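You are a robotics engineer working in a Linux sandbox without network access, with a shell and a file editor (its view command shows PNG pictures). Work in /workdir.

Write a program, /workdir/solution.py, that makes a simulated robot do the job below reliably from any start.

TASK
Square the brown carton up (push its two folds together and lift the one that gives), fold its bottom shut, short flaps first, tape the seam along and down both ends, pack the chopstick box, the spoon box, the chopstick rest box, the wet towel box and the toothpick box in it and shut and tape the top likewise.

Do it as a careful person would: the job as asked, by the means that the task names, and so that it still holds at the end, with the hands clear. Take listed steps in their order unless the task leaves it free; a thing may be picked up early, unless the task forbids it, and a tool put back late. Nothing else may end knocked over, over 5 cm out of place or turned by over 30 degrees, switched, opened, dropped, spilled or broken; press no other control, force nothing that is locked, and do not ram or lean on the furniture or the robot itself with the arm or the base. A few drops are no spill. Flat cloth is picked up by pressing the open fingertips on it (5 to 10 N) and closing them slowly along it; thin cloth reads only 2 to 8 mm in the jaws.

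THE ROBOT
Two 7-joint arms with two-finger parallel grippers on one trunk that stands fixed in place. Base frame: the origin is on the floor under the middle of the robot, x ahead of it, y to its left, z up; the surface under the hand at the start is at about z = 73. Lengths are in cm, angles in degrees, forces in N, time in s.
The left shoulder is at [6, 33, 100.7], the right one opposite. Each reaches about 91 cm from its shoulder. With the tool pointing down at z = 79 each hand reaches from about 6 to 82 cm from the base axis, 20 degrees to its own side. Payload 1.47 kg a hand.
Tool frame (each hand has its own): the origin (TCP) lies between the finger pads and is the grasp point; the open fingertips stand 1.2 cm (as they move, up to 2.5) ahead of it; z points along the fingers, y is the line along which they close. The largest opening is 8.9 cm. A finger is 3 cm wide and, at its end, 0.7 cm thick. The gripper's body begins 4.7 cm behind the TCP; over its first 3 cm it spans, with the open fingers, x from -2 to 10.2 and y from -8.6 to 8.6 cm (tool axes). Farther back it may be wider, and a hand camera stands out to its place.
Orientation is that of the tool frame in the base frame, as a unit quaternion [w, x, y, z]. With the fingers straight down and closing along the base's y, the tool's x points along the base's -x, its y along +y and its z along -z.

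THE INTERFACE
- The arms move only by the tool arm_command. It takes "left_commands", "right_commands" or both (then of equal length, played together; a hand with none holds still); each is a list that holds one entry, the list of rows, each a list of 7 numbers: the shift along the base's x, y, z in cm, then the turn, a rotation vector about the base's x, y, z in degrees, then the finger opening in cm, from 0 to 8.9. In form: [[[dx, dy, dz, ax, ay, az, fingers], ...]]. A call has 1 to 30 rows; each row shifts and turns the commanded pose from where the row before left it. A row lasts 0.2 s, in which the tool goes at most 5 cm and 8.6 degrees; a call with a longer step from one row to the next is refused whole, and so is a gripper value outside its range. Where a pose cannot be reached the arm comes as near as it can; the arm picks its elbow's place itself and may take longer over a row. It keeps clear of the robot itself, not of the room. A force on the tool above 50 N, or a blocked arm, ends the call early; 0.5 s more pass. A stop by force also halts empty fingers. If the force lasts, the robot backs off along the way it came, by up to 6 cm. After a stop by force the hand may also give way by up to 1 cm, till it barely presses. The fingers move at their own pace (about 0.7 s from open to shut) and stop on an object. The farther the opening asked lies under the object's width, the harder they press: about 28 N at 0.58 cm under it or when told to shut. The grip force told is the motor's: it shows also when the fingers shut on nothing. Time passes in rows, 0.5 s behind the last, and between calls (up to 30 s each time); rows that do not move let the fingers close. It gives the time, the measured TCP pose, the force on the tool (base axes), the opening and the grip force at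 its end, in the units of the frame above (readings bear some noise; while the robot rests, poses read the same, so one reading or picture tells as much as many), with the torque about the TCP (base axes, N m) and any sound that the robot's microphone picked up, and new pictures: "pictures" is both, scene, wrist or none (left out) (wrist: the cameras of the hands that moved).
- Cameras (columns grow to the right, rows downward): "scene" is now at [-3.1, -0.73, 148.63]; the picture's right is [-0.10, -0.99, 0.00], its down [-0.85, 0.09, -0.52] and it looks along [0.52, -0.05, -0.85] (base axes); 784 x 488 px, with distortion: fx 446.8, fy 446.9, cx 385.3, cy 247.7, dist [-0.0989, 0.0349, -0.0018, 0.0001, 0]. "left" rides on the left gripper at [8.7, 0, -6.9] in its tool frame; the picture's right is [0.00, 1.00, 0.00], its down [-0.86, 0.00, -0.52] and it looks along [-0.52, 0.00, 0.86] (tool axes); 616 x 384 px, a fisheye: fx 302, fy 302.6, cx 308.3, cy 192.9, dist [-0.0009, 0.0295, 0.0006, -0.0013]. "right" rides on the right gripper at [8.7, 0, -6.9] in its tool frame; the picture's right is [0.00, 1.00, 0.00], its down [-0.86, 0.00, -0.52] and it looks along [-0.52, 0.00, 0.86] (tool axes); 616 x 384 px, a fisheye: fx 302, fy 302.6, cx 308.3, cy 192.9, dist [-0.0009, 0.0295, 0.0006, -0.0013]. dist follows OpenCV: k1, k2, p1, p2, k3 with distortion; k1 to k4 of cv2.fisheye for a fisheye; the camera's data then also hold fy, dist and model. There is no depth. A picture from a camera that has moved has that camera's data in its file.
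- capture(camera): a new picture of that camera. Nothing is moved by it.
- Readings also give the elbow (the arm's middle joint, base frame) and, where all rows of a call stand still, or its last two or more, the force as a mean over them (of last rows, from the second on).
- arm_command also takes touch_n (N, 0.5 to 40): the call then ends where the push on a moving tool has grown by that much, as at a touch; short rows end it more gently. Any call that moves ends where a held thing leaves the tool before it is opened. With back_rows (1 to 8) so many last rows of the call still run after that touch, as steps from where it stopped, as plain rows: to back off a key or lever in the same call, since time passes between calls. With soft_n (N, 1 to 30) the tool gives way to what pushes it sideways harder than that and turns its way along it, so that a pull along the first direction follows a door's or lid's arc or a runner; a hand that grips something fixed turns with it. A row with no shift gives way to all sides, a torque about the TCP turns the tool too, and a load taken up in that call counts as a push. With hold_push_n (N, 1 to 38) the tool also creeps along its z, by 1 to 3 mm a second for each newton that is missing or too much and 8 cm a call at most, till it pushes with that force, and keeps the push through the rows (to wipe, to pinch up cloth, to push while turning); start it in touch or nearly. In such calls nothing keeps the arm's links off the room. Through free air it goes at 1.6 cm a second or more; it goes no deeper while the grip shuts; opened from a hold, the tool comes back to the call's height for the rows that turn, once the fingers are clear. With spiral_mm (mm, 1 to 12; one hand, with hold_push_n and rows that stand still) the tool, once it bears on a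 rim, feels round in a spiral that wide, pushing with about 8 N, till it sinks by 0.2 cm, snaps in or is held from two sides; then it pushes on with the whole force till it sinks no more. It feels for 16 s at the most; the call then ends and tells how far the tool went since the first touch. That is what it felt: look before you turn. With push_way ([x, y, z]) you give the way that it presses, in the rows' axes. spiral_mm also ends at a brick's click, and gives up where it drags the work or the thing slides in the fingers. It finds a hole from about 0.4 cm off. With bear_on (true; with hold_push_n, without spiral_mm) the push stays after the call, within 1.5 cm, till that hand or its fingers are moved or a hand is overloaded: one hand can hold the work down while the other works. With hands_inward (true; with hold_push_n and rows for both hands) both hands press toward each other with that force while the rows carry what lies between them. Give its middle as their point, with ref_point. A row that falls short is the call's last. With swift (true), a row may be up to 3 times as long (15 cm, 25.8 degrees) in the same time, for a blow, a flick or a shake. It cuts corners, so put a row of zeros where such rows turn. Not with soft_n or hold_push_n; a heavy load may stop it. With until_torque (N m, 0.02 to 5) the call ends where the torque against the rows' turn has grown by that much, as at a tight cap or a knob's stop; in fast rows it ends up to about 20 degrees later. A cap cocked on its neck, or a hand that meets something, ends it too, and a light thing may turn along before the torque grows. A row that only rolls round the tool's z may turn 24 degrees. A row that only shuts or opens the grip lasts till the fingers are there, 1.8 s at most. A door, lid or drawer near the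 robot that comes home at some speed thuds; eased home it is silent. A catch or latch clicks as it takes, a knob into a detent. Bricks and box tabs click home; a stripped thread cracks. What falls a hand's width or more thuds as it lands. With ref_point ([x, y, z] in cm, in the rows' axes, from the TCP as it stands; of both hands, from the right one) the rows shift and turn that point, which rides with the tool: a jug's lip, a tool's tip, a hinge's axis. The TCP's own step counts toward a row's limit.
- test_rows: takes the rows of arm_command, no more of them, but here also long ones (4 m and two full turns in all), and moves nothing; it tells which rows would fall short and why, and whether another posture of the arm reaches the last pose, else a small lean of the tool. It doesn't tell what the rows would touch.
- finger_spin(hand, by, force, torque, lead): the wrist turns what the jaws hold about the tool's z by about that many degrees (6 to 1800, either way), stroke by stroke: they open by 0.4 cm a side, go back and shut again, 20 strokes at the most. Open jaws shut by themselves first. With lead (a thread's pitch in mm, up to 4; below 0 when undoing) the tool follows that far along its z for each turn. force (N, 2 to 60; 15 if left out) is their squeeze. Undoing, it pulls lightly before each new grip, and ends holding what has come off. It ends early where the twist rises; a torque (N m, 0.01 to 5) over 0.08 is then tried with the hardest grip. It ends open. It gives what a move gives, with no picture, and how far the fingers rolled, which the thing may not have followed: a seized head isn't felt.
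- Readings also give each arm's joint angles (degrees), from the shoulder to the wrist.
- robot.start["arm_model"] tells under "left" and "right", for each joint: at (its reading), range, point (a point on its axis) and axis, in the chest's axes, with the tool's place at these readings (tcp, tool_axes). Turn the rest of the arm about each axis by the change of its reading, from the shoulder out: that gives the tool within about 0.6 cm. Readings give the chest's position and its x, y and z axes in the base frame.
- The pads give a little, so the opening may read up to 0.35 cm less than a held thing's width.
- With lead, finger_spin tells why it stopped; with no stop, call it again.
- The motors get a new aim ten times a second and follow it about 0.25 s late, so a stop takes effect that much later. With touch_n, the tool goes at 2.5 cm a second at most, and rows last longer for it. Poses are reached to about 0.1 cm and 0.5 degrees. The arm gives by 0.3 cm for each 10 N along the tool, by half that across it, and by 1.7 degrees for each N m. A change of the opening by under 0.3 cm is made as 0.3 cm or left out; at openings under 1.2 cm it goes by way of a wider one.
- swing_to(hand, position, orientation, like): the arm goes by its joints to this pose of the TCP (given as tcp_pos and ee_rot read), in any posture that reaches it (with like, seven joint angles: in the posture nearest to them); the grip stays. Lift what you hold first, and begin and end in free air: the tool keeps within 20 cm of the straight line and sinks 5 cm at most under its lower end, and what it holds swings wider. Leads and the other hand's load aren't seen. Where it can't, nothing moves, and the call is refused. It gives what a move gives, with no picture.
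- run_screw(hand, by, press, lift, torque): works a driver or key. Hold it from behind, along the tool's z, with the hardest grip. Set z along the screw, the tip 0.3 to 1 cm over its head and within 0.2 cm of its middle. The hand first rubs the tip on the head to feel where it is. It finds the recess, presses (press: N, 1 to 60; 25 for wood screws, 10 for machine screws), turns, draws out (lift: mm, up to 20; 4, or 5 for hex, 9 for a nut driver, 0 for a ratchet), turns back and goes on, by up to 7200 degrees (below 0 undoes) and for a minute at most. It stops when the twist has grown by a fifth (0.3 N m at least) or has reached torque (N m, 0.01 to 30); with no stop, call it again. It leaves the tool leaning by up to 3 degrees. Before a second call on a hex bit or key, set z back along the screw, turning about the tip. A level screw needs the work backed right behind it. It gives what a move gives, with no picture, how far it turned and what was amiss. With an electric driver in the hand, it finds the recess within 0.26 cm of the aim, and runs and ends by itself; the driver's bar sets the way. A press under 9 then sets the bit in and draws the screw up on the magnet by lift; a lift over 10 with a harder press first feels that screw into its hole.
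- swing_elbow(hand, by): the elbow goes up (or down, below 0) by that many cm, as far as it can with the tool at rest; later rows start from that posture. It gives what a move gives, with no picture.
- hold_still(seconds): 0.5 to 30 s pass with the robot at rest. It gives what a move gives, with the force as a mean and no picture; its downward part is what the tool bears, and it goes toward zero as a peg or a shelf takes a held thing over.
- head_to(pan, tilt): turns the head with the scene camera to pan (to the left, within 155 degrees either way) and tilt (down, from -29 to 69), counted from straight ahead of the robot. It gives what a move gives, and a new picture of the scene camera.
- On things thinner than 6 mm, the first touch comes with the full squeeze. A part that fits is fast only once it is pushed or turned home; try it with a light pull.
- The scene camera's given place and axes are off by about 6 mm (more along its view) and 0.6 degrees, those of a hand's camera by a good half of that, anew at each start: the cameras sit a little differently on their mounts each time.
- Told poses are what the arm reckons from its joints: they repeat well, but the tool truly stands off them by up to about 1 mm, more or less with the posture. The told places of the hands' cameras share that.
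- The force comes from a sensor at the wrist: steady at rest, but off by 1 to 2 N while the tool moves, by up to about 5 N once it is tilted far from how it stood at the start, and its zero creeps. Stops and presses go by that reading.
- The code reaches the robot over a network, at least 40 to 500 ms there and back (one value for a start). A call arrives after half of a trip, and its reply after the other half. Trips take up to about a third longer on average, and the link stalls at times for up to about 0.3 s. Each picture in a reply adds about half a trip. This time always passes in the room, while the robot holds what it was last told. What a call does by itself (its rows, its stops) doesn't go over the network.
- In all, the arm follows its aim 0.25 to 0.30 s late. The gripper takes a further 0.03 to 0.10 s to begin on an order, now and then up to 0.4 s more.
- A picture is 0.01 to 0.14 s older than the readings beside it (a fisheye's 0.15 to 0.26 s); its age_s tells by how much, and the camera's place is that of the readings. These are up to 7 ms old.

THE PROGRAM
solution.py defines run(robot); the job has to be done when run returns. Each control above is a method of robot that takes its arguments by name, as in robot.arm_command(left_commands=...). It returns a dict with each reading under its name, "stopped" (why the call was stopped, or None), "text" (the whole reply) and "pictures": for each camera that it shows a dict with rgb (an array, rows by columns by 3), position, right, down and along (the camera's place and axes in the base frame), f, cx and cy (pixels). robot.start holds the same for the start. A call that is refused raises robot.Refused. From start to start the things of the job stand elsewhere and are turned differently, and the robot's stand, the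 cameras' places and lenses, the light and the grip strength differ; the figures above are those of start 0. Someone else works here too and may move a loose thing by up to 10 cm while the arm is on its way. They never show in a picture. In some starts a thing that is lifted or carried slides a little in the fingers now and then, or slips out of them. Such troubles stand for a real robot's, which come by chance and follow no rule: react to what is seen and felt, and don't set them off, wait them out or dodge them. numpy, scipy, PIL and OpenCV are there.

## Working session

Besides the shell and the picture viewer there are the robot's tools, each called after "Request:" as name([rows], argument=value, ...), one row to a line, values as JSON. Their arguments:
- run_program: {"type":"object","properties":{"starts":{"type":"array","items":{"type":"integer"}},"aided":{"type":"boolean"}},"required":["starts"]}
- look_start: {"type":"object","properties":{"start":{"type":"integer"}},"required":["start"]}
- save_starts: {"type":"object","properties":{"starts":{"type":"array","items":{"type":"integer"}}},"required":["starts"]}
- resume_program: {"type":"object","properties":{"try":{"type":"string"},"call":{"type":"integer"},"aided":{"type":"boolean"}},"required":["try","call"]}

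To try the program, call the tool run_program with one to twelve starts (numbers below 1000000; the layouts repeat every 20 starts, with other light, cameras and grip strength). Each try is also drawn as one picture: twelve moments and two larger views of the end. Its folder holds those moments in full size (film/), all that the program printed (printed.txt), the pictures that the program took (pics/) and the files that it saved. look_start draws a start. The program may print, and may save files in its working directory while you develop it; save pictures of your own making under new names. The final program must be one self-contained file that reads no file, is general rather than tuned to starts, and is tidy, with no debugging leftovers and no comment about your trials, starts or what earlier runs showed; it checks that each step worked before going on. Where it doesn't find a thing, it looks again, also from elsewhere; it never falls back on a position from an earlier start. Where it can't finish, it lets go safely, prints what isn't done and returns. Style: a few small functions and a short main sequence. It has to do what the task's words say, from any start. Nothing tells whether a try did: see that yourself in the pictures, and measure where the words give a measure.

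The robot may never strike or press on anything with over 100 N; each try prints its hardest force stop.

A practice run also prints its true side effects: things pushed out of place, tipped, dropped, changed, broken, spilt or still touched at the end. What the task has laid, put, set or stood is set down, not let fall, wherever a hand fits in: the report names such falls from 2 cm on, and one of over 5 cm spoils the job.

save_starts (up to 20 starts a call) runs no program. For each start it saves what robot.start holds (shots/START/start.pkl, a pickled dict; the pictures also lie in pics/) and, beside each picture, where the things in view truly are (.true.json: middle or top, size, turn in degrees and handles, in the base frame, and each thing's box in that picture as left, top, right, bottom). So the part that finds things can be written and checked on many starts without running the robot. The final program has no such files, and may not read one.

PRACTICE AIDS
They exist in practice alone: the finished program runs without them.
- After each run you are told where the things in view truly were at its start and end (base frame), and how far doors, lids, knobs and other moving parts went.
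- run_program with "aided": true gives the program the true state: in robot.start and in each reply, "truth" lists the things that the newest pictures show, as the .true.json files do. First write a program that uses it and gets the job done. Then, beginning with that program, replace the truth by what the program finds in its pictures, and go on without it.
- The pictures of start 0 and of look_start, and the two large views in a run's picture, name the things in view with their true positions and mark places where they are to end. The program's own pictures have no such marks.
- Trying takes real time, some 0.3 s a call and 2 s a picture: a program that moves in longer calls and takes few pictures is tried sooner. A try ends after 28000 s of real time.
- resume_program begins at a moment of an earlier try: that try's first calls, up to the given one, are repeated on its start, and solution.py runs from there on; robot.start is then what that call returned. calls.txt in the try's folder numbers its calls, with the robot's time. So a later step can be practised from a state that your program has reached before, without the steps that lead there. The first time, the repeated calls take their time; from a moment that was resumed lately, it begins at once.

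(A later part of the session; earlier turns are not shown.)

```bash
cd /workdir; cat dev/find.py dev/square.py dev/flip.py dev/fold.py
```

```text
def viewpoints(hand, pose, camera=X):
    """Waypoints within reach from which a hand's camera looks down on a thing, the steepest view first."""
    points, views = corners(pose), []
    top = (points.max(0) + points.min(0)) * [.5, .5, 0] + Z * points[:, 2].max()
    for slant in (0, -19, 19, 35):
        axes = frame(camera * sin(23 - slant) - Z * cos(23 - slant), camera)
        tcp = top + 32 * (camera * sin(slant) + Z * cos(slant)) - axes @ vec(8.7, 0, -6.9)
        if 26 < np.linalg.norm(tcp - 24.5 * axes[:, 2] - SHOULDER[hand]) < 66:
            views.append((tcp, axes, 8.9))
    require(views, f'the {pose.thing.name} is out of reach')
    return views


def overview(body, hand, pose, number):
    """A picture from one of the viewpoints high above a pose; the hand ends retired."""
    views = viewpoints(hand, pose._replace(place=pose.place + Z * 10))
    view = views[number % len(views)]
    body.prepare(hand, [view])
    body.go(hand, view)
    picture = body.look(hand)
    body.retire(hand)
    return picture


def find(body, guess, sure=.25, hands=('right',), **search):
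    """Search for a thing with the head camera and, unless it shows clearly there, with the hands' cameras too."""
    pictures, poses = [], []
    for camera in ('scene', *hands):
        side = Pose(vec(guess.place[0], 28 * SIDE.get(camera, 0), BOARD), 0, guess.thing)
        pictures.append(overview(body, camera, side, body.failures) if camera in HANDS else body.look(camera))
        poses.append(match(pictures[-1], guess, **search)[0])
        scores = [sum(match(picture, pose, (4, 4), (-6, 0, 6))[1] for picture in pictures) for pose in poses]
        dbg(body, 'find', poses[-1], scores)
        if max(scores) > sure + .1 * body.failures:
            break
    require(max(scores) > .2, f'the {guess.thing.name} is not to be seen')
    return poses[np.argmax(scores)]


def find_gun(body, board, pose):
    """The gun's attitude and pose. Unless it plainly lies on its back on the right, look twice more, also on the carton's top."""
    table, top = (board.place + X * 10, (32, 58)), (on_rim(pose)(0, 0, 0), (16, 20))
    pictures, lane = [body.look('scene')], Pose(board.place + vec(8, -28, 0), 0, GUN)
    score, attitude, gun = spot_gun(pictures, *table)
    dbg(body, 'spot', score, attitude, gun, pictures, board)
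    if score < .6 or attitude != 'on its back' or gun.place[1] > board.place[1] - 20:
        for number in range(2):
            pictures.append(overview(body, 'right', gun if score > .5 else lane, number + body.failures))
            pictures[0] = body.look('scene')
            score, attitude, gun = max((spot_gun(pictures, *level) for level in (table, top)), key=lambda found: found[0])
            dbg(body, 'spot', score, attitude, gun, pictures, board)
    require(score > .3, 'the tape gun is not to be seen')
    return attitude, gun


def survey(body, hand, pose, camera=X):
    """Measure a thing's pose with a hand's camera, changing the view until the outline fits well."""
    for number, least in enumerate((.5, .45, .4, .35, .3)):
        views = viewpoints(hand, pose, camera)
        body.go(hand, views[number % len(views)])
        picture = body.look(hand)
        found, quality = fit(picture, match(picture, pose)[0])
        dbg(body, 'survey', found, quality)
        if quality > least:
            if np.linalg.norm(found.place - pose.place) < 6:
                return found
            pose = found
    raise Trouble(f'the {pose.thing.name} is not where it was seen')


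def moved(body, pose):
    """Whether the board has come to show where the head camera last saw a thing."""
    before = showing(body.seen['scene'], pose.thing.colour, pose)
    bare = np.sum(before * showing(body.look('scene'), 'teal', pose))
    dbg(body, 'bare', pose.thing.name, bare)
    return bare > 3


def approach(body, hand, pose, above, camera=X):
    """Survey a thing and lead the hand to waypoints above it, once more if it has been moved meanwhile."""
    for _ in range(2):
        pose = survey(body, hand, pose, camera)
        body.go(hand, *above(pose))
        if not moved(body, pose):
            break
    return pose


def measure(body, guess):
    """Find the carton and survey it with the right hand, which ends retired."""
    pose = find(body, guess)
    body.prepare('right', viewpoints('right', pose)[:1])
    pose = survey(body, 'right', pose)
    body.retire('right')
    return pose


def calibrate(body, gun):
    """Learn how far the right camera sits off its told place by surveying the gun from two sides; return the gun's pose."""
    body.prepare('right', [viewpoints('right', gun, camera)[0] for camera in (Y, X, -Y)])
    gun = survey(body, 'right', gun, Y)
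    body.go('right', viewpoints('right', gun)[0])
    error = (gun.place - survey(body, 'right', gun, -Y).place) / 2
    if np.linalg.norm(error) < 1:
        body.mount['right'] = error @ body.pose('right')[1]
    dbg(body, 'mount', body.mount['right'] * 10)
    body.go('right', viewpoints('right', gun)[0])
    return gun._replace(place=gun.place - error)


def square(body, board):
    """Open the flat carton into a tube that lies on a long wall."""
    flat = measure(body, board._replace(thing=FLAT))
    across, along = rot(Z, flat.yaw)[:, :2].T

    def finger(hand, point, lean=0):
        return tips(point + Z * .7 * sin(lean), frame(-Z * cos(lean) - SIDE[hand] * along * sin(lean), across), 0)

    def lift(angle, loaded=1):
        load, lean = loaded * np.interp(angle, [12, 22, 40], [give, .7 * give, .25]), np.interp(angle, [15, 35], [0, 20])
        depth = np.interp(angle, [15, 45], [0, 1])
        point = right + along * (17 * (1 - cos(angle)) + load + (depth + 1) * sin(lean)) + Z * (17 * sin(angle) - .6 - depth)
        return finger('left', left - along * load), finger('right', point, lean)

    def carry(angle, press=0):
        load, slide = np.interp(angle, [15, 40, 80, 90], [.5, .7, .3, 0]), np.interp(angle, [45, 70], [0, 6])
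        fold = left - along * (24.7 + .8 * sin(angle) + 17 * cos(angle) + slide - load) + Z * (17 * sin(angle) - .8 - press)
        fold += along * (.62 if angle < 70 else 1.3 * cos(angle) / sin(angle))
        return (finger('left', left - along * slide, np.interp(angle, [50, 80], [0, 25])),
                tips(fold, frame(along * sin(20) - Z * cos(20), across), 5, y=2.5))

    def both(pairs, **options):
        body.move(dict(zip(HANDS, zip(*pairs))), turn=4, **options)
        dbg(body, 'both')

    def beside(hand, out, up, lean=0):
        return finger(hand, flat.place - across * 2.8 + along * SIDE[hand] * (20.8 + out) + Z * up, lean)

    for h in HANDS:
        body.prepare(h, [beside(h, -3, 10), beside(h, 2, 0), beside(h, -13, 12, 20)])
    body.move({h: [beside(h, -3, 10), beside(h, -3, 5)] for h in HANDS})
    require(not moved(body, flat), 'the carton has been moved')
    require(not body.move({h: [beside(h, -3, 2.2)] for h in HANDS}, touch_n=6), 'something lies on the carton')
    body.move({h: [beside(h, 2.8, 2.2), beside(h, 1.6, 1.8)] for h in HANDS}, step=1)
    for h in HANDS:
        for _ in range(3):
            if body.pose(h)[0][2] - reach(0) > BOARD + .5:
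                body.go(h, beside(h, 1.6, -.8), step=.3, touch_n=6)
                dbg(body, 'board', h)
        require(abs(body.pose(h)[0][2] - reach(0) - BOARD) < .5, 'no room beside the fold')
        body.nudge(h, Z * .2)
    require(body.nudge('right', along * 3.5, step=.25, touch_n=5), 'no carton between the fingers')
    left, right = [body.pose(h)[0] - Z * reach(0) for h in HANDS]
    dbg(body, 'gap', (left - right) @ along)
    require(abs((left - right) @ along - 43) < .8, 'the fingers are not on the folds')
    give = 0
    for _ in range(4):
        squeeze = (body.force('left') - body.force('right')) @ along / 2
        if squeeze < 27:
            give += (30 - squeeze) / 22
            both([lift(2)], step=.4)
    both([lift(a) for a in (*np.arange(2.7, 9, .7), 10, 12, 14, 17, 20, 24)], step=.9)
    both([lift(a) for a in range(28, 65, 4)], step=.9)
    dbg(body, 'angles')
    both([lift(a, 0) for a in range(55, 10, -10)], step=2)
    fork = shifted(carry(15)[1], -along * 2)
    body.go('right', shifted(body.aim['right'], Z * 8 - along * .5), shifted(fork, Z * 8), fork, step=3)
    both([carry(a) for a in range(15, 85, 5)], step=1)
    body.go('right', carry(82, .8)[1], step=.3)
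    body.go('left', shifted(body.aim['left'], along * 6 + Z * 14), shifted(body.aim['left'], along * 18 + Z * 22), step=3)
    body.go('right', *[carry(a, np.interp(a, [90, 120], [.8, .5]))[1] for a in (*range(85, 135, 5), 133, 135, 137, 138)], step=1)
    dbg(body, 'held')
    body.wait(12)
    body.go('right', *[carry(a)[1] for a in (130, 120, 110, 100, 94, 89)], step=1.5)
    body.go('right', shifted(body.aim['right'], Z * 1.5 - along), shifted(body.aim['right'], Z * 6 - along * 3), step=1.5)
    body.retire(*HANDS)
    dbg(body, 'angles')


def flip(body, guess, goal):
    """Press the end walls between both hands and roll the carton a quarter turn away from the robot."""
    start = measure(body, guess)
    depth, _, height = size(start.thing) / 2

    def grip(hand, share, out=0, up=0):
        heading = rot(Z, start.yaw + share * (goal.yaw - start.yaw))
        roll, along = heading @ rot(Y, 90 * share), heading[:, 1] * SIDE[hand]
        middle = start.place + share * (goal.place - start.place) + Z * (height * cos(90 * share) + depth * sin(90 * share) + up)
        slant = roll @ rot(Y, -45) @ -Z
        return tips(middle + along * (12.4 + out) - roll[:, 0] * 1.2, frame(slant * sin(30) - along * cos(30), -slant), 3, x=1.5)

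    def arc(hand, out):
        return [grip(hand, share, out, 1.5) for share in np.linspace(0, 1, 7)]

    for h in HANDS:
        body.prepare(h, [grip(h, 0, 10, 18), grip(h, 0, 3), *arc(h, 0)[::2], grip(h, 1, 8, 14)])
    body.move({h: [grip(h, 0, 10, 18), grip(h, 0, 9, 11)] for h in HANDS})
    require(not moved(body, start), 'the carton has been moved')
    require(not body.move({h: [grip(h, 0, 6, 2), grip(h, 0, 3)] for h in HANDS}, touch_n=12), 'something is in the way of the hands')
    out, rest = -.4, body.force('left') - body.force('right')
    for _ in range(6):
        body.move({h: [grip(h, 0, out)] for h in HANDS}, step=.5)
        squeeze = (body.force('left') - body.force('right') - rest) @ rot(Z, start.yaw)[:, 1] / 2
        dbg(body, 'squeeze', out, squeeze)
        if squeeze > 11:
            break
        out -= (14 - squeeze) / 24
    require(squeeze > 11, 'no carton between the hands')
    body.move({h: arc(h, out) for h in HANDS}, step=2, turn=6, holding=True)
    body.move({h: [grip(h, 1, out, -1.5)] for h in HANDS}, step=.25, touch_n=3)
    dbg(body, 'down', body.pose('left')[0][2] - grip('left', 1)[0][2])
    body.move({h: [shifted(body.aim[h], rot(Z, goal.yaw)[:, 1] * SIDE[h] * 3)] for h in HANDS}, step=.7)
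    body.move({h: [grip(h, 1, 5, 4), grip(h, 1, 10, 16)] for h in HANDS})
    body.retire(*HANDS)


def on_rim(pose):
    """Function that gives the point so far along, across and above the middle of the rim that the flaps fold over."""
    return lambda along, across, up: pose.place + rot(Z, pose.yaw) @ vec(across, along, size(pose.thing)[2] + up)


def leaning(hand, pose, angle, camera):
    return frame(rot(Z, pose.yaw) @ (-Z * cos(angle) - SIDE[hand] * Y * sin(angle)), rot(Z, pose.yaw) @ camera)


def fold(body, guess, shape):
    """Fold the short flaps in and crease the long ones over them, so that the carton takes that shape once they are pressed."""
    pose = measure(body, guess)
    rim = on_rim(pose._replace(thing=shape))

    def short(hand, angle, off=0, up=0, lean=15):
        off += .2 + 1.5 * abs(cos(angle + lean))
        spot = rim(SIDE[hand] * (12.2 - 5 * sin(angle) + off * cos(angle)), -3.5, 5 * cos(angle) - .4 + up + off * sin(angle))
        return tips(spot, leaning(hand, pose, lean, SIDE[hand] * Y), 0)

    def both_short(along, up):
        return tips(rim(along, 3.6, up), leaning('left', pose, np.interp(up, [6, 13], [0, 22]), X), 8.9)

    def edge(side, along, angle, up=0):
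        spot = rim(along, side * (8.9 - 8.5 * sin(angle)), 8.5 * cos(angle) + .2 * sin(angle) + .4 + up)
        return tips(spot, leaning('right', pose, 38, X), 0)

    def crease(side, along):
        body.go('right', edge(side, along, 0, 4), edge(side, along, 0, .8))
        require(body.go('right', edge(side, along, 0, -1.2), step=.3, touch_n=3), 'no flap under the finger')
        require(body.press('right', -Z, 16, most=2.3) < 2.2, 'the finger has slid off the flap')
        level = body.aim['right'][0][2] - edge(side, along, 0)[0][2]
        body.go('right', *[edge(side, along, a, level) for a in (5, 10, 16, 22, 28, 35, 42, 50, 58)], step=.6)
        if side < 0:
            body.go('left', both_short(0, 6), both_short(0, 12), both_short(15, 15))
        body.go('right', *[edge(side, along, a) for a in (68, 78, 89)], step=1)
        body.go('right', *[edge(side, along, a, .5) for a in (70, 55, 40)], edge(side, along, 30, 5), step=2)
        dbg(body, 'angles')

    body.prepare('left', [short('left', 0, 4, 12), short('left', 0), short('left', 104), both_short(4, 12), both_short(0, 0)])
    body.prepare('right', [short('right', 0, 4, 12), short('right', 0), short('right', 104), edge(-1, -9.4, 0), edge(1, 0, 0)])
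    body.move({h: [short(h, 0, 4, 12), short(h, 0, 2.5, 6)] for h in HANDS})
    require(not moved(body, pose), 'the carton has been moved')
    body.move({h: [short(h, 0, 2)] for h in HANDS})
    body.move({h: [short(h, a) for a in range(0, 105, 13)] for h in HANDS}, step=1)
    dbg(body, 'angles')
    body.go('right', short('right', 102, lean=35))
    body.go('left', short('left', 60, 1), short('left', 60, 1, 12), both_short(4, 13), both_short(2.5, 7))
    body.go('left', both_short(2.5, 0), both_short(0, 0), both_short(0, -1), step=1)
    body.go('right', short('right', 90, 2, lean=35), shifted(short('right', 90, 12, lean=35), rim(-8, 0, 0) - rim(0, 0, 0)), edge(-1, -12, 0, 6))
    dbg(body, 'angles')
    crease(-1, -9.4)
    crease(1, 0)
    body.retire(*HANDS)
```

```bash
cd /workdir; cat dev/gun.py dev/tape.py dev/pack.py dev/m.py
```

```text
def gun_grip(gun, opening, up=0, ahead=.8):
    heading = rot(Z, gun.yaw)[:, 0]
    return gun.place + heading * ahead + Z * (3 + up), frame(-Z, heading), opening


def tipped(gun, pitch):
    """Waypoint that holds the gun's handle raised while its nose rests on the board."""
    place, axes, _ = gun_grip(gun, 0, 18.4 * sin(pitch) + 3.1 * (cos(pitch) - 1))
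    return place, axes @ rot(Y, -pitch), 0


def wielding(gun, pose):
    """Way that tips the gun up on its nose and turns it round, right of the carton, toward the side from which it works."""
    turn = [(Pose(pose.place + vec(2, -27, 0) - 6 * rot(Z, yaw)[:, 0], yaw), np.interp(yaw, [90, 160], [30, 66]))
            for yaw in np.linspace(gun.yaw, 160, 19)]
    stand, pitch = turn[0]
    tip = [(Pose(gun.place + (stand.place - gun.place) * share ** 2, gun.yaw), pitch * share) for share in np.arange(1, 12) / 12]
    return [tipped(*stage) for stage in tip + turn]


def roller_in_hand(body):
    """Where the roller lies in the tool's frame, judged by the dark ring on the reel right before the hand's camera."""
    picture, (tcp, axes) = body.look('right'), body.pose('right')
    shade = np.log(blur(picture['rgb'][..., 0], 1.5) + 8)
    dark = np.minimum(cv2.morphologyEx(shade, cv2.MORPH_BLACKHAT, np.ones((21, 21))), .5)
    points = np.array([(3.5 * cos(a), 3.5 * sin(a), 0) for a in range(70, 291, 5)] + [(11.4, 6, 2.5)])
    seat, rng = vec(7.3, -2.6, -2.5, 0), np.random.default_rng(0)
    for width in (9, 6, 4, 3, 2, 1.5, 1):
        seats = seat + rng.uniform(-width, width, (4000, 4)) * [.17, .08, .15, 2]
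        spots = seats[:, None, :3] + points @ Rotation.from_rotvec(-seats[:, 3:] * Y, degrees=True).as_matrix()
        best = cv2.remap(blur(dark, width), pixels(picture, tcp + spots[:, :-1] @ axes.T), None, cv2.INTER_LINEAR).mean(1).argmax()
        seat = seats[best]
    return spots[best, -1]


def take_gun(body, gun, pose, work=()):
    """Slide the jaws up the handle as far as the reel and wield the gun; tell where its roller seemed to lie when gripped."""
    heading = rot(Z, gun.yaw)[:, 0]
    body.prepare('right', [viewpoints('right', gun, heading)[0], gun_grip(gun, 6), *wielding(gun, pose)[5::6], *work])
    gun = approach(body, 'right', gun, lambda gun: [gun_grip(gun, 6, up, -1.5) for up in (14, 11)], heading)
    require(not body.go('right', gun_grip(gun, 6, .6, -1.5), step=.6, touch_n=5), 'something is in the way of the handle')
    body.grip('right', 2.8)
    body.go('right', *[gun_grip(gun, 2.8, .6, a) for a in (1.6, 1.6, .8)], gun_grip(gun, 2.8), step=.6)
    require(1.7 < body.grip('right', 0) < 2.7, 'the handle is not in the jaws')
    dbg(body, 'grip', body.state['right_finger_force'])
    seat = roller_in_hand(body)
    dbg(body, 'gun')
    body.go('right', *wielding(gun, pose), step=1.5, holding=True)
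    dbg(body, 'gun')
    body.nudge('right', Z * 4, step=2, holding=True)
    return seat


def put_gun(body, home, pose):
    """Turn the gun back and lay it down where it was at first."""
    way = [shifted(waypoint, Z * .7) for waypoint in wielding(home, pose)[::-1]]
    body.go('right', shifted(way[0], Z * 4), holding=True)
    body.go('right', *way[:-6], step=1.5, holding=True)
    body.go('right', *way[-6:], gun_grip(home, 0, .7), gun_grip(home, 0, -1), step=.4, touch_n=7)
    dbg(body, 'gun down', body.aim['right'][0][2] - gun_grip(home, 0)[0][2])
    body.grip('right', 6)
    body.retire('right')


def shift_gun(body, stages):
    """Take the gun by its handle as it lies, lead it through stages (its place and axes) and set it down at the last."""
    lying = stages[0][1]
    heading, pitch = lying[:, 0], np.degrees(np.arcsin(max(lying[2, 0], 0)))

    def way(camera, lean):
        axes = rot(np.cross(heading, Z), pitch + camera * lean) @ frame(-Z, heading * camera)
        held = [(place - 4 * turn[:, 0], turn @ lying.T @ axes, 0) for place, turn in stages]
        return [(held[0][0] - axes[:, 2] * back, axes, 7.5) for back in (13, 0)] + held[1:]

    grips = [(camera, lean) for camera in (1, -1) for lean in (0, 20, 38)]
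    way = way(*min(grips, key=lambda grip: body.plan('right', way(*grip))[0] - 8 * grip[0] + grip[1] / 2))
    body.prepare('right', way)
    body.go('right', way[0])
    body.go('right', way[1], step=.6, touch_n=5)
    require(1.7 < body.grip('right', 0) < 3.9, 'the handle is not in the jaws')
    dbg(body, 'gun')
    body.go('right', *way[2:-1], step=1.5, turn=5, holding=True)
    dbg(body, 'gun')
    body.go('right', way[-1], step=.4, touch_n=6)
    dbg(body, 'shifted', body.aim['right'][0][2] - way[-1][0][2])
    body.grip('right', 5.5)
    body.nudge('right', body.aim['right'][1][:, 2] * -7, step=1)
    body.retire('right')


def tidy_gun(body, board, home, pose):
    """See to it that the gun lies on its back in its own place, bringing it there first and then rolling it; return its pose."""
    for _ in range(8):
        attitude, gun = find_gun(body, board, pose)
        roll, pitch, height, _ = ATTITUDES[attitude]
        astray = np.linalg.norm(gun.place - home.place) + abs(gun.yaw - home.yaw) / 8
        if roll == 0 and astray < 6:
            return gun
        if roll == 0 or astray > 12:
            yaw = home.yaw if abs(gun.yaw) < 110 else 30 * np.sign(gun.yaw)
            level = max(gun.place[2], BOARD + size(pose.thing)[2] * (gun.place[1] > pose.place[1] - 13))
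            start, clear = [vec(*place[:2], level + 22) for place in (gun.place, pose.place - 32 * Y)]
            places = [.85 * start + .15 * clear, clear, clear, home.place + Z * 20, home.place + Z * (height - 1)]
            stages = [(place, gun_axes(turn, pitch, roll)) for place, turn in zip(places, (gun.yaw, gun.yaw, yaw, yaw, yaw))]
        elif roll == 180:
            stages = [(home.place + Z * up, gun_axes(0, -47, turn)) for up, turn in ((17.5, 180), (17.5, 275), (12, 275))]
        else:
            stages = [(home.place + Z * (height * cos(tip) + up), rot(Z, pitch) @ rot(X, tip) @ gun_axes(0, pitch, roll))
                      for up, tip in ((1, 0), (3.5, 45), (1, 45))]
        shift_gun(body, [(gun.place + Z * height, gun_axes(gun.yaw, pitch, roll)), *stages])
    raise Trouble('the tape gun does not stay in its place')


def pin(body, pose):
    """Press both long flaps shut with the left hand; return the carton's pose as it is then."""
    def fork(up):
        return tips(on_rim(pose)(7, 0, up + .6), leaning('left', pose, 25, Y), np.interp(up, [.5, 3], [8, 8.9]))

    body.prepare('left', [fork(14), fork(0)])
    body.go('left', fork(14), fork(7))
    body.go('left', fork(3), fork(.5), step=1)
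    gone = body.press('left', -Z, 22)
    dbg(body, 'angles')
    pinned = measure(body, pose)
    require(gone > .5 and np.linalg.norm(pinned.place - pose.place) < 2, 'the long flaps do not lie flat')
    return pinned


def rolling(pose, place, up, tilt=0, shift=0):
    """Waypoint that brings the gun's roller so far along and above the seam; shift moves the roller in the tool's frame."""
    axes = rot(Z, pose.yaw) @ rot(X, -tilt) @ frame(X, -Z)
    return on_rim(pose)(place, 0, up) - axes @ (vec(18.25, 3.35, 0) + shift), axes, 0


def tape(body, pose, shift):
    """Roll one strip up the right end, along the seam and down the left end, the left hand holding the carton."""
    rim, along = on_rim(pose), rot(Z, pose.yaw)[:, 1]

    def roller(place, up, tilt=0):
        return rolling(pose, place, up, tilt, shift)

    def roll(*way):
        blocked = body.go('right', *way, holding=True, step=.8, turn=4, touch_n=14)
        dbg(body, 'roll', body.pose('right')[0] + body.pose('right')[1] @ (vec(18.25, 3.35, 0) + shift) - rim(0, 0, 0), body.heard)
        require(not blocked and 'rip' in body.heard, 'the tape does not take')
        body.heard = ''

    def finger(place, out, up, lean=0):
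        return tips(rim(place, out, up), rot(Z, pose.yaw) @ frame(X * sin(lean) - Z * cos(lean), X), 0)

    over, back = [finger(42, 5, 25, 30), finger(22, 8, 29, 40), finger(0, 4, 24, 20), finger(-3, 0, 3)], []
    try:
        body.go('right', roller(-14.8, -6, -25), step=2, holding=True)
        dbg(body, 'gun')
        rest, body.heard = body.force('right'), ''
        wall = -14.8 + body.press('right', along, 6.5, 7, 4, rest)
        roll(roller(wall, 0, -25))
        body.go('right', roller(-13.1, 1.3, -15), roller(-12.2, 2.1, 5), roller(-11.2, 2, 15), step=1, turn=4, holding=True)
        level = 2
        for place, tilt in ((-7, 15), (-2, 15), (4, 30), (10, 50)):
            level -= body.press('right', -Z, 7.5, 25 - tilt / 4, 2.5, rest)
            if place == 4:
                body.go('left', shifted(body.aim['left'], Z * 3), shifted(body.aim['left'], Z * 12 + along * 12), over[0])
            roll(roller(place, level, tilt))
        back = over[::-1]
        body.go('left', *over[1:], finger(-3, 0, 1.2))
        body.press('left', -Z, 18, most=2.5)
        level -= body.press('right', -Z, 7, 12, 1.2, rest)
        corner = [roller(place, level + up, 60) for place, up in ((13.6, .3), (14.5, -.9), (14.4, -2))]
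        body.go('right', roller(12.4, level, 55), *corner, step=.7, turn=4, holding=True)
        wall = 14.4 - body.press('right', -along, 6, 10, 3.2, rest)
        dbg(body, 'corner', body.heard)
        roll(roller(wall, -6, 60))
        dbg(body, 'gun')
    finally:
        with suppress(OutOfReach):
            body.nudge('right', along * np.sign((body.aim['right'][0] - pose.place) @ along) * 2 + Z, step=1)
        body.go('left', *back)
        body.retire('left')
        with suppress(OutOfReach):
            body.nudge('right', Z * 10)
        body.go('right', roller(-5, 6, 10), roller(-20, 4))


def taped(body, pose):
    """Look at the carton from either end: does tape show all along the seam and down both end walls?"""
    rim, views, ratios = on_rim(pose), {}, []
    for hand, side in SIDE.items():
        axes = rot(Z, pose.yaw) @ rot(X, -30 * side) @ frame(X * sin(23) - Z * cos(23), X)
        views[hand] = [(rim(27 * side, 0, 21) - axes @ vec(8.7, 0, -6.9), axes, 8.9)]
        body.prepare(hand, views[hand])
    body.move(views)
    for hand, side in SIDE.items():
        lane = [(place, .3) for place in range(1, 12, 2)] + [(12.1, -1), (12.1, -3)]
        spots = np.array([[rim(place * side, across, up) for across in (-5.5, -1, 1, 5.5)] for place, up in lane])
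        picture = body.look(hand)
        red, _, blue = cv2.split(cv2.remap(blur(picture['rgb'], 2), pixels(picture, spots), None, cv2.INTER_LINEAR) + 1)
        ratios.append((blue / red)[:, 1:3].mean(1) / (blue / red)[:, ::3].mean(1))
        dbg(body, 'inspect', pose, ratios[-1])
    body.retire(*HANDS)
    return np.max(ratios) < .85


def lay_strip(body, pose, gun, home, passes):
    """Take the gun, tape the pinned carton and put the gun back; each new strip is aimed a little differently."""
    work = [rolling(pose, *stage) for stage in ((-17.5, -6, -25), (0, 1, 20), (13, -6, 60), (-20, 4))]
    seat = take_gun(body, gun, pose, work)
    try:
        body.go('right', work[0], step=2, holding=True)
        slide = (roller_in_hand(body) - seat) * [1, 0, 1]
        dbg(body, 'slide', slide)
        require(np.linalg.norm(slide) < 2.3, 'the tape gun has slid in the jaws')
        passes.append(False)
        tape(body, pose, slide + Z * (-.2, .3, .9)[len(passes) % 3])
        passes[-1] = True
    finally:
        if body.holds('right'):
            put_gun(body, home, pose)


def seal(body, guess, board, home, passes):
    """Tape the seam until the strip is seen to be whole; passes notes which strips were heard to be laid from end to end."""
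    while True:
        gun, pose = tidy_gun(body, board, home, guess), measure(body, guess)
        if passes and (taped(body, pose) or sum(passes) > 1):
            return
        lay_strip(body, pin(body, pose), gun, home, passes)


def make_room(body, hand, top):
    """Press on a box's top and slide it to either side, which pushes its neighbours away."""
    across = unit(top[1][:, 1] * [1, 1, 0])
    body.go(hand, *[shifted(top, Z * 2.5)] * 4)
    if body.go(hand, shifted(top, -Z * 1.5), step=.3, touch_n=3):
        body.press(hand, -Z, 7)
        body.go(hand, *[shifted(body.aim[hand], across * shift) for shift in (2.5, -2.5, 0)], step=.6)
        dbg(body, 'room')


def stow(body, spot, slot, pose):
    """Set a box down lengthwise in the open carton, then push it to a long wall if its slot says so."""
    box, hand = spot.thing, 'left' if spot.place[1] > pose.place[1] else 'right'
    (along, side, floor), (length, width, height) = slot, size(box)
    hold, aside, turn = .7 if length > 20 else height - 1.8, min(0, 5 - abs(along)), 90 if along <= 0 else -90

    def grip(spot, up, opening=0):
        outward = (spot.place - SHOULDER[hand]) * [1, 1, 0]
        lean = np.interp(np.linalg.norm(outward), [17, 25, 68, 84], [-14, 0, 0, 38])
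        axes = rot(np.cross(outward, Z), lean) @ frame(-Z, rot(Z, spot.yaw)[:, 0])
        inward = unit(outward) * lean * max(0, up - 6) / 20
        return tips(spot.place - inward + Z * (hold + up), axes, width, x=aside)[:2] + (opening,)

    def inside(across, up, opening=0, shift=0, pitch=0):
        axes = rot(Z, pose.yaw) @ rot(Z, turn) @ frame(-Z, X) @ rot(Y, pitch)
        return tips(pose.place + rot(Z, pose.yaw) @ vec(across, along + shift, up + hold), axes, width, x=aside)[:2] + (opening,)

    def pusher(across, up):
        axes = rot(Z, pose.yaw) @ frame(X * across - Z * 15, Y * turn)
        return tips(pose.place + rot(Z, pose.yaw) @ vec(across, along, floor + up), axes, 0, x=aside)

    def carry(spot):
        halfway = (grip(spot, 23)[0] + entry[0][0]) / 2, rot(Z, (spot.yaw + pose.yaw + turn) / 2) @ frame(-Z, X), 0
        return [grip(spot, 6), grip(spot, 23), halfway, entry[0]]

    def way(spot):
        return [viewpoints(hand, spot)[0], grip(spot, 0), *carry(spot), inside(side, floor)]

    def cost(spot):
        camera = np.abs(spot.place + rot(Z, spot.yaw)[:, 0] * 10 - pose.place)
        return body.plan(hand, way(spot))[0] + 50 * (camera[0] < 13 and camera[1] < 16)

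    steps = [(26, 1.2, 25), (20, 1.2, 25), (12, -.6, 25)] if length > 20 else [(22, -along / 2, 0), (9, -along / 2, 0)]
    entry = [inside(side, up, 0, shift, pitch) for up, shift, pitch in (*steps, (8, 0, 0))]
    spot = min(spot, spot._replace(yaw=spot.yaw % 360 - 180), key=cost)
    body.prepare(hand, way(spot))
    spot = approach(body, hand, spot, lambda spot: [grip(spot, up, width + 1.8) for up in (16, 6)])
    if body.go(hand, grip(spot, 0, width + 1.8), step=.6, touch_n=4):
        body.go(hand, grip(spot, 5, width + 1.8))
        make_room(body, hand, tips(spot.place + Z * height, body.aim[hand][1], 1.5))
        raise Trouble(f'something was in the way of the {box.name}')
    try:
        require(height - .6 < body.grip(hand, 0) < width + .6, f'the {box.name} is not in the jaws')
        dbg(body, 'grip')
        body.go(hand, grip(spot, 4), step=1, holding=True)
        body.go(hand, *carry(spot), step=3, holding=True)
        dbg(body, 'box', box.name, hand)
        body.go(hand, *entry[1:], inside(side, -.5), step=.5, turn=3, touch_n=4, holding=True)
        level = body.aim[hand][0][2] - inside(side, 0)[0][2]
        dbg(body, 'set down', level - floor)
        if level + height > 9.8:
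            body.go(hand, *[w for w in entry[::-1] if w[0][2] > body.aim[hand][0][2]], *carry(spot)[::-1], step=3, holding=True)
            body.go(hand, grip(spot, -1), step=.5, touch_n=4)
            raise Trouble(f'the {box.name} does not go in')
    finally:
        body.grip(hand, width + .7)
    body.nudge(hand, Z * 3.4, step=1)
    if abs(side) == 1 and level < floor + 1.5:
        behind, wall = side * (-.6 - width / 2), side * (7.7 - width)
        body.go(hand, *[pusher(behind, height + 1.5)] * 3, pusher(behind, 1.4), pusher(wall, 1.4), pusher(0, 4), step=.7)
        dbg(body, 'pushed')
    body.go(hand, inside(0, 23, body.aim[hand][2], -along / 2))
    dbg(body, 'box', box.name, hand)
    body.retire(hand)


def pack(body, box, slot, guess, board, areas):
    """Bring a box into the carton, unless it has slipped in; areas notes how much of its colour showed there each time."""
    pose = measure(body, guess)
    areas.append(showing(body.seen['right'], box.colour, pose._replace(thing=carton(16, 5, 23))).sum())
    dbg(body, 'area', box.name, areas)
    if areas[-1] < areas[0] + 10:
        stow(body, find(body, board._replace(thing=box), .5, HANDS, span=(24, 58), turns=range(-90, 90, 6)), slot, pose)


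# Each box's place in the carton: along it, across it (1 and -1 are pushed to a wall) and above the board.
SLOTS = [(0, 1, .8), (4.2, -1, .8), (-5.2, 0, .8), (-4.6, 0, 3.8), (6.5, .4, .8)]
TRIES = 8


def attempt(body, step, *args):
    """Run a step, each of which begins by looking, until it has worked."""
    for failures in range(TRIES):
        body.failures = failures
        try:
            return step(body, *args)
        except Trouble as trouble:
            print(f'{step.__name__}: {trouble}')
            dbg(body, 'angles')
            with suppress(Trouble):
                body.let_go()
    raise Trouble(f'{step.__name__} failed {TRIES} times')


def look_round(body):
    """Find the board and the gun's own place."""
    body.retire(*HANDS)
    board = find(body, Pose(vec(50, 0, BOARD), 0, MAT), span=(25, 25))
    home = find_gun(body, board, board)[1]
    with suppress(Trouble):
        home = calibrate(body, home)
    body.retire('right')
    return board, home


def steps(board, home):
    """The steps of the job, each with its name and arguments."""
    def at(shape):
        place = np.clip(vec(53, 0, BOARD), board.place - [7, 6, 0], board.place + [7.5, 5, 0])
        return Pose(place, 1.1 * place[1], shape)

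    return [('squaring the carton', square, board),
            ('standing it bottom up', flip, Pose(board.place + Y * 4, 0, TUBE), at(STANDING)),
            ('folding the bottom', fold, at(STANDING), HALF_SHUT),
            ('taping the bottom', seal, at(HALF_SHUT), board, home, []),
            ('laying it on its side', flip, at(HALF_SHUT), at(LYING)),
            ('standing it upright', flip, at(LYING), at(HALF_SHUT)),
            *[(f'packing the {box.name}', pack, box, slot, at(HALF_SHUT), board, []) for box, slot in zip(BOXES, SLOTS)],
            ('folding the top', fold, at(HALF_SHUT), SHUT),
            ('taping the top and putting the gun back', seal, at(SHUT), board, home, [])]


def run(robot):
    body, todo = Body(robot), [('the whole job',)]
    try:
        todo = steps(*attempt(body, look_round))
        while todo:
            attempt(body, *todo[0][1:])
            todo.pop(0)
        dbg(body, 'angles')
        print('The carton is packed and taped.')
    except Trouble as trouble:
        print(f'Stopped, as {trouble}. Not done:', ', '.join(step[0] for step in todo))
```

```bash
cd /workdir; cat dev/lg.sh; cat dev/x_drop.py; ls runs | tail -30; awk '$1+0>=1330 || !($1+0)' runs/039_start1/printed.txt | tail -70 | cut -c1-260
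```

```text
# lg.sh run pattern-to-drop
for f in /workdir/runs/$1*/printed.txt; do echo "== $f"; grep -v -E "^ *$|${2:-zzzz}" $f | cut -c1-${3:-170}; done


_steps, _lay = steps, lay_strip
DROPS = []
def steps(board, home):
    return _steps(board, home)[:4]
def lay_strip(body, pose, gun, home, passes):
    rng = np.random.default_rng(int(body.robot.start['pictures']['scene']['rgb'].sum()) + len(DROPS))
    if len(DROPS) >= 4:
        return _lay(body, pose, gun, home, passes)
    work = [rolling(pose, *stage) for stage in ((-17.5, -6, -25), (0, 1, 20), (13, -6, 60), (-20, 4))]
    where = rng.choice(7, p=[.15, .2, .3, .23, .06, .0, .06])
    DROPS.append(where)
    real = body.go
    def drop():
        print('      DROP', where)
        body.go = real
        dbg(body, 'gun')
        body.grip('right', float(rng.choice([3, 3.5, 7]))); body.wait(1.5); body.grip('right', 0)
        dbg(body, 'gun')
        raise Trouble('experiment: dropped')
    if where == 0:
        def go(hand, *way, **k):
            if len(way) > 25:
                real(hand, *way[:int(rng.integers(8, 28))], **k); drop()
            return real(hand, *way, **k)
        body.go = go
    take_gun(body, gun, pose, work)
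    try:
        if where == 2:
            a, b, s = body.aim['right'], work[0], rng.uniform(.2, .8); d, r = leg(a, b)
            body.go('right', (a[0] + d * s, Rotation.from_rotvec(r * s, degrees=True).as_matrix() @ a[1], 0), step=2)
        if where >= 3:
            body.go('right', work[0], step=2)
        if where >= 4:
            body.go('right', rolling(pose, -17.5, 4, -15), rolling(pose, -20, 4), rolling(pose, -9, 5, 10), step=2)
        if where == 5:
            body.retire('left'); body.go('right', rolling(pose, 5, 5, 30), rolling(pose, 17, 3, 60), rolling(pose, 17, -4, 60), step=2)
        if where == 6:
            body.retire('left'); body.go('right', rolling(pose, rng.uniform(0, 10), 4, 30), step=2)
        drop()
    finally:
        if body.holds('right'):
            put_gun(body, home, pose)
035_start33
035_start36
035_start37
035_start38
035_start39
036_start0
036_start19
036_start2
036_start21
036_start28
036_start29
036_start31
036_start33
036_start36
036_start38
036_start39
036_start7
037_start0
037_start1
037_start13
037_start19
037_start4
037_start8
038_start4
039_start0
039_start1
039_start13
039_start19
039_start4
039_start8
left hand out of reach, approached as far as the arm can: row 11 (row 11: the arm would meet the oth
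 1426 SHORT [ 63.   43.1 119.6] 49.47843556845434 29.196220669219485 [22.0, 42.2, 19.2, 54.7, -13.4, 84.3, 41.2] t: 1426.3
left_tcp_pos: [61.98, -1.82, 98.93]
left_ee_rot: [-0.001, 1.0, 0.031, 0.007]
left_contact_force: [-0.4, 0.6, -0.8]
left_torque: [-0.09, -0.06, -0.01]
left_width: 0.0
left_finger_force: 14.7
left_joint angles: [22.0, 42.2, 19.2, 54.7, -13.4, 84.3, 41.2]
left_elbow: [27.0, 22.6, 119.09]
left hand out of reach, approached as far as the arm can: row 5 (row 5: the arm would meet the other arm
 1428 STOP stopped in row 6 (right hand): the force on the tool passed its limit at 109 N (the readin
seal: stopped in row 6 (right hand): the force on the tool passed its limit at 109 N (the readings are from after the stop); the commanded pose is now the measured one
 1428 angles W 89.9 89.9 90.1 B 90.0 90.0 90.2 90.3 T - 0.3 - - [53.0, 0.7, 87.4] -86.0 90
 1434 SHORT [ 30.2  27.  119. ] 46.366047760080136 2.3501314105196913 [28.2, 50.1, 18.3, 33.4, -15.2, 98.2, 39.6] t: 1433.6
left_tcp_pos: [61.0, -3.74, 103.05]
left_ee_rot: [-0.01, 1.0, 0.013, 0.003]
left_contact_force: [-0.3, 0.6, -0.7]
left_torque: [-0.07, -0.05, 0.0]
left_width: 0.0
left_finger_force: 15.3
left_joint angles: [28.2, 50.1, 18.3, 33.4, -15.2, 98.2, 39.6]
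left_elbow: [27.82, 19.39, 115.69]
left hand out of reach, approached as far as the arm can: row 2 (row 2: the arm would meet the other arm;
 1434 spot 0.42 upside down [101.5  16.   73.8] 28 truth ([61.1, 9.9, 106.9], -91.0, 90)
 1434 swing right 8.2 [  5. -56.   6. 138.  -2.  56.  11.]
 1440 STOP stopped in row 8 (right hand): the force on the tool passed its limit at 50 N (the reading
seal: stopped in row 8 (right hand): the force on the tool passed its limit at 50 N (the readings are from after the stop) (hand on the other arm); the commanded pose is now the measured one
 1440 angles W 89.9 89.9 90.1 B 90.0 90.0 90.3 90.2 T - - 1.5 - [52.9, -2.6, 87.4] -86.0 90
 1442 SHORT [ 30.1  27.2 119. ] 46.19875981204215 2.854489487901462 [32.2, 53.6, 17.3, 26.5, -15.9, 103.9, 40.1] t: 1441.5
left_tcp_pos: [58.87, -5.13, 102.87]
left_ee_rot: [-0.029, 1.0, 0.005, -0.011]
left_contact_force: [0.9, -1.4, -2.6]
left_torque: [0.14, 0.08, -0.02]
left_width: 0.0
left_finger_force: 14.5
left_joint angles: [32.2, 53.6, 17.3, 26.5, -15.9, 103.9, 40.1]
left_elbow: [27.61, 17.5, 114.11]
left hand out of reach, approached as far as the arm can: row 1 (row 1: the arm is stretched; short by
 1442 spot 0.44 on reel and nose [67.   9.  73.8] 44 truth ([58.3, 5.0, 102.9], 101.0, 91)
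 1442 swing right 9.4 [  8. -48.   4. 125.  -2.  80.  12.]
 1442 REFUSED
 1446 STOP stopped in row 5 (left hand): the arm was blocked (arm near the other arm); the commanded 
seal: stopped in row 5 (left hand): the arm was blocked (arm near the other arm); the commanded pose is now the measured one
 1446 angles W 89.9 89.9 90.1 B 90.0 90.0 90.3 90.1 T - 0.3 1.0 - [53.2, -2.7, 87.4] -86.0 90
 1448 SHORT [ 29.7  27.6 119. ] 46.451551857392424 0.28044467418744695 [33.0, 54.7, 16.2, 23.4, -15.3, 105.5, 39.6] t: 1448.1
left_tcp_pos: [58.78, -5.08, 103.36]
left_ee_rot: [-0.027, 1.0, 0.004, -0.01]
left_contact_force: [-0.3, 0.4, -0.9]
left_torque: [-0.04, -0.05, 0.0]
left_width: 0.0
left_finger_force: 15.2
left_joint angles: [33.0, 54.7, 16.2, 23.4, -15.3, 105.5, 39.6]
left_elbow: [27.7, 17.21, 113.5]
left hand out of reach, approached as far as the arm can: row 1 (row 1: the arm is stretched; short by 2
 1448 spot 0.76 on reel and handle [68.5 28.5 73.8] -152 truth None
seal: the tape gun is out of reach
 1448 angles W 89.9 89.9 90.1 B 90.0 90.0 90.3 90.1 T - 0.3 1.0 - [53.2, -2.7, 87.4] -86.0 90
 1452 SHORT [ 29.7  27.5 119. ] 46.354518705219824 0.16198791774940216 [33.0, 54.7, 16.1, 23.2, -15.2, 105.5, 39.6] t: 1452.0
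left_tcp_pos: [58.78, -5.07, 103.49]
left_ee_rot: [-0.027, 1.0, 0.005, -0.009]
left_contact_force: [-0.3, 0.5, -0.9]
left_torque: [-0.06, -0.05, 0.0]
left_width: 0.0
left_finger_force: 15.0
left_joint angles: [33.0, 54.7, 16.1, 23.2, -15.2, 105.5, 39.6]
left_elbow: [27.7, 17.21, 113.5]
left hand out of reach, approached as far as the arm can: row 1 (row 1: the arm is stretched; short by 
Stopped, as seal failed 8 times. Not done: taping the bottom
                                                                                                                                                                                                                                                                    
```

```bash
cd /workdir; grep -n '' runs/039_start1/printed.txt | grep -v -E 'left_|right_' | awk -F: '{print}' | tail -95 | head -62 | cut -c1-300; ls runs/039_start1 runs/039_start1/film; tail -150 runs/039_start1/calls.txt | head -5
```

```text
221: 1120 gun [ 3.8 -1.7  0.1] 0 T [-0.03, -0.03, 0.03] F [-1.7, 0.2, 0.0]
222: 1133 gun [ 3.7 -1.8  0. ] 65 T [0.06, -0.16, 0.01] F [-0.7, 0.3, -4.1]
223:      DROP 3
224: 1136 gun [ 3.7 -1.7  0. ] 89 T [0.01, 0.03, -0.05] F [-0.7, 0.3, -4.0]
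225: 1143 gun None None T [0.04, 0.06, -0.04] F [-0.6, 0.2, 0.3]
226:seal: experiment: dropped
227: 1143 angles W 89.9 - 90.1 B 90.0 90.0 90.3 90.3 T 0.0 - -0.7 1.2 [53.1, 0.5, 87.4] -86.0 90
228:      moved red tape gun [63.3, -27.3, 97.4] [63.0, -35.8, 78.8] 83.0 90
229: 1145 STOP stopped in row 4 (left hand): the held thing left the tool; the commanded pose is now the 
230: 1149 spot 0.64 on reel and handle [ 66.5 -38.   73.8] 120 truth None
231: 1149 swing right 6.6 [  4. -48.   6. 125.   1.  80.   9.]
232: 1162 spot 0.83 on reel and handle [ 62.  -39.5  73.8] 80 truth None
233: 1162 swing right 3.5 [ -1. -56.   9. 138.   3.  56.   6.]
234: 1175 spot 0.93 on reel and handle [ 62.  -40.   73.8] 80 truth None
235: 1175 swing right 12.7 [-13. -42.   8. 116.  23. 103. -81.]
236: 1196 gun [8.1 0.1 2.8] 90 T [-0.01, -0.38, -0.04] F [1.8, -1.9, 7.4]
237: 1206 gun [ 8.1 -0.1  2.7] 89 T [0.01, 0.37, 0.0] F [-0.5, 0.0, -4.1]
238:      moved red tape gun [66.2, -30.2, 92.3] [66.2, -30.1, 78.8] 0.0 89
239: 1215 shifted 1.86 r[ 57.6 -30.2  78.9]F[ 0  0 -3]w3.4
240: 1223 spot 1.01 on reel and handle [ 61.5 -29.   73.8] 0 truth None
241: 1223 swing right 4.3 [  4. -48.   6. 125.   1.  80.   9.]
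242: 1234 spot 1.04 on reel and handle [ 62.  -29.5  73.8] 0 truth None
243: 1234 swing right 3.8 [  5. -56.   6. 138.  -2.  56.  11.]
244: 1246 spot 1.08 on reel and handle [ 61.5 -30.   73.8] 0 truth None
245: 1246 swing right 9.8 [ 21. -45.  -3. 122.  -7.  88.  19.]
246: 1264 gun [8.4 0.  1.8] 90 T [-0.06, 0.04, -0.06] F [-0.8, -0.1, 0.7]
247:      moved red tape gun [66.1, -30.1, 78.7] [65.9, -28.5, 80.7] 2.0 45
248: 1269 gun [8.4 0.1 1.8] 45 T [-0.06, 0.32, -0.14] F [-1.0, -0.1, -4.4]
249:      moved red tape gun [65.9, -28.5, 80.7] [65.9, -28.6, 78.9] 2.0 45
250: 1272 shifted 0.48 r[ 57.6 -30.5  78.3]F[ 0  0 -2]w3.4
251: 1280 spot 0.89 on its back [ 62.  -32.   73.8] -8 truth None
252: 1280 find HALF_SHUT [62.5  1.5] 5.0 q 0.32 err [0.9 0.4 1. ]
253: 1280 swing right 4.9 [  4. -48.   6. 125.   1.  80.   9.]
254: 1292 find HALF_SHUT [61.5  1. ] 5.0 q 0.92 0.92 err [-0.1 -0.1  1. ]
255: 1292 swing right 8.3 [ 24. -48.  -3. 125. -11.  81.  21.]
256: 1298 survey HALF_SHUT [61.4  1. ] 3.5 q 0.74 err [-0.2 -0.1 -0.5]
257: 1301 swing left 7.5 [  6. -42.  -4. 119.  22.  99. 101.]
258: 1313 press left 22 [16.  2.]
259: 1313 angles W 89.9 - 90.1 B 90.0 90.0 90.3 90.3 T 0.0 - -0.4 1.0 [53.1, 0.5, 87.4] -86.0 90
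260: 1313 find HALF_SHUT [62.4  1.5] 3.5 q 0.30 err [ 0.6  0.4 -0.5]
261: 1313 swing right 4.7 [  4. -48.   6. 125.   1.  80.   9.]
262: 1323 find HALF_SHUT [61.9  1.5] 3.5 q 0.87 0.86 err [ 0.1  0.3 -0.5]
263: 1323 swing right 8.6 [ 24. -48.  -3. 125. -11.  81.  21.]
264: 1330 survey HALF_SHUT [61.7  1. ] 3.3 q 0.75 err [-0.1 -0.3 -0.7]
265: 1334 swing right 28.5 [-53. -63.  26. 123.  34.  93. -18.]
266: 1341 survey GUN [ 61.9 -33.1] -7.6 q 0.55 err None
267:      moved red tape gun [65.9, -28.6, 78.9] [66.1, -32.0, 76.7] -8.0 0
268: 1344 bare tape gun 0.0
269: 1356 grip 28.2 l[61.2  8.5 94.3]F[ 0  1 15]w8.3 r[ 62.6 -33.2  76.8]F[1 0 0]w2.2
270: 1357 gun [ 3.9 -1.7  0. ] 0 T [0.12, 0.11, -0.03] F [-1.2, -0.6, 0.6]
271: 1370 gun [ 3.8 -1.7  0.1] 65 T [0.11, -0.08, 0.02] F [-0.5, 0.4, -3.0]
272: 1375 slide [-0.1 -0.  -0.6] l[61.2  8.5 94.3]F[ 0  1 15]w8.3 r[ 63.3 -27.3 101.6]F[ 0  0 -4]w2.2
273: 1377 gun [ 3.9 -1.8  0. ] 89 T [0.02, 0.0, -0.01] F [-0.5, 0.2, -4.3]
274: 1383 press right 6.5 [5.9 2.5]
275: 1387 roll [  0.9 -12.9  -0.2] rip, rip l[61.3  8.6 94.3]F[ 0  2 15]w8.4 r[ 63.3 -22.4 107.5]F[ 0 -5 -4]w2.2
276: 1396 press right 7.5 [6.7 1.1]
277: 1398 roll [ 0.6 -7.2  1.2] riprip l[61.3  8.5 94.3]F[ 0  1 15]w8.3 r[ 62.4  -4.7 112.1]F[0 0 3]w2.2
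278: 1398 press right 7.5 [7.1 0. ]
279: 1401 roll [ 0.2 -2.3  1.2] rip l[61.3  8.5 94.3]F[ 0  1 15]w8.3 r[ 62.1   0.3 112.1]F[ 0 -1  3]w2.2
280: 1401 press right 7.5 [7.3 0. ]
281: 1403 STOP stopped in row 3 (left hand): the held thing left the tool; the commanded pose is now the 
282: 1413 roll [-0.1  3.9  1.2] rip, rip, rip r[ 61.4  11.1 111.1]F[ 0  0 -1]w2.2
runs/039_start1:
calls.txt
film
film.png
look001.pkl
look003.pkl
look004.pkl
look005.pkl
look006.pkl
look007.pkl
look008.pkl
look009.pkl
look010.pkl
look011.pkl
look013.pkl
look014.pkl
look015.pkl
look016.pkl
look017.pkl
look028.pkl
look029.pkl
look030.pkl
look031.pkl
look032.pkl
look033.pkl
look034.pkl
look035.pkl
look043.pkl
look044.pkl
look045.pkl
look046.pkl
look047.pkl
look048.pkl
look049.pkl
look057.pkl
look058.pkl
look059.pkl
look060.pkl
look061.pkl
look062.pkl
look063.pkl
look071.pkl
look072.pkl
look073.pkl
look074.pkl
look075.pkl
look076.pkl
look077.pkl
pics
printed.txt
solution.py
spot002.pkl
spot012.pkl
spot018.pkl
spot019.pkl
spot020.pkl
spot021.pkl
spot022.pkl
spot023.pkl
spot024.pkl
spot025.pkl
spot026.pkl
spot027.pkl
spot036.pkl
spot037.pkl
spot038.pkl
spot039.pkl
spot040.pkl
spot041.pkl
spot042.pkl
spot050.pkl
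spot051.pkl
spot052.pkl
spot053.pkl
spot054.pkl
spot055.pkl
spot056.pkl
spot064.pkl
spot065.pkl
spot066.pkl
spot067.pkl
spot068.pkl
spot069.pkl
spot070.pkl
spot078.pkl
spot079.pkl
spot080.pkl

runs/039_start1/film:
00_0s.png
01_210s.png
02_452s.png
03_696s.png
04_835s.png
05_997s.png
06_1106s.png
07_1223s.png
08_1282s.png
09_1420s.png
10_1442s.png
11_1452s.png
499 1134.4 s arm_command
500 1136.3 s arm_command
501 1136.6 s capture
502 1138.5 s arm_command
503 1140.8 s hold_still
```

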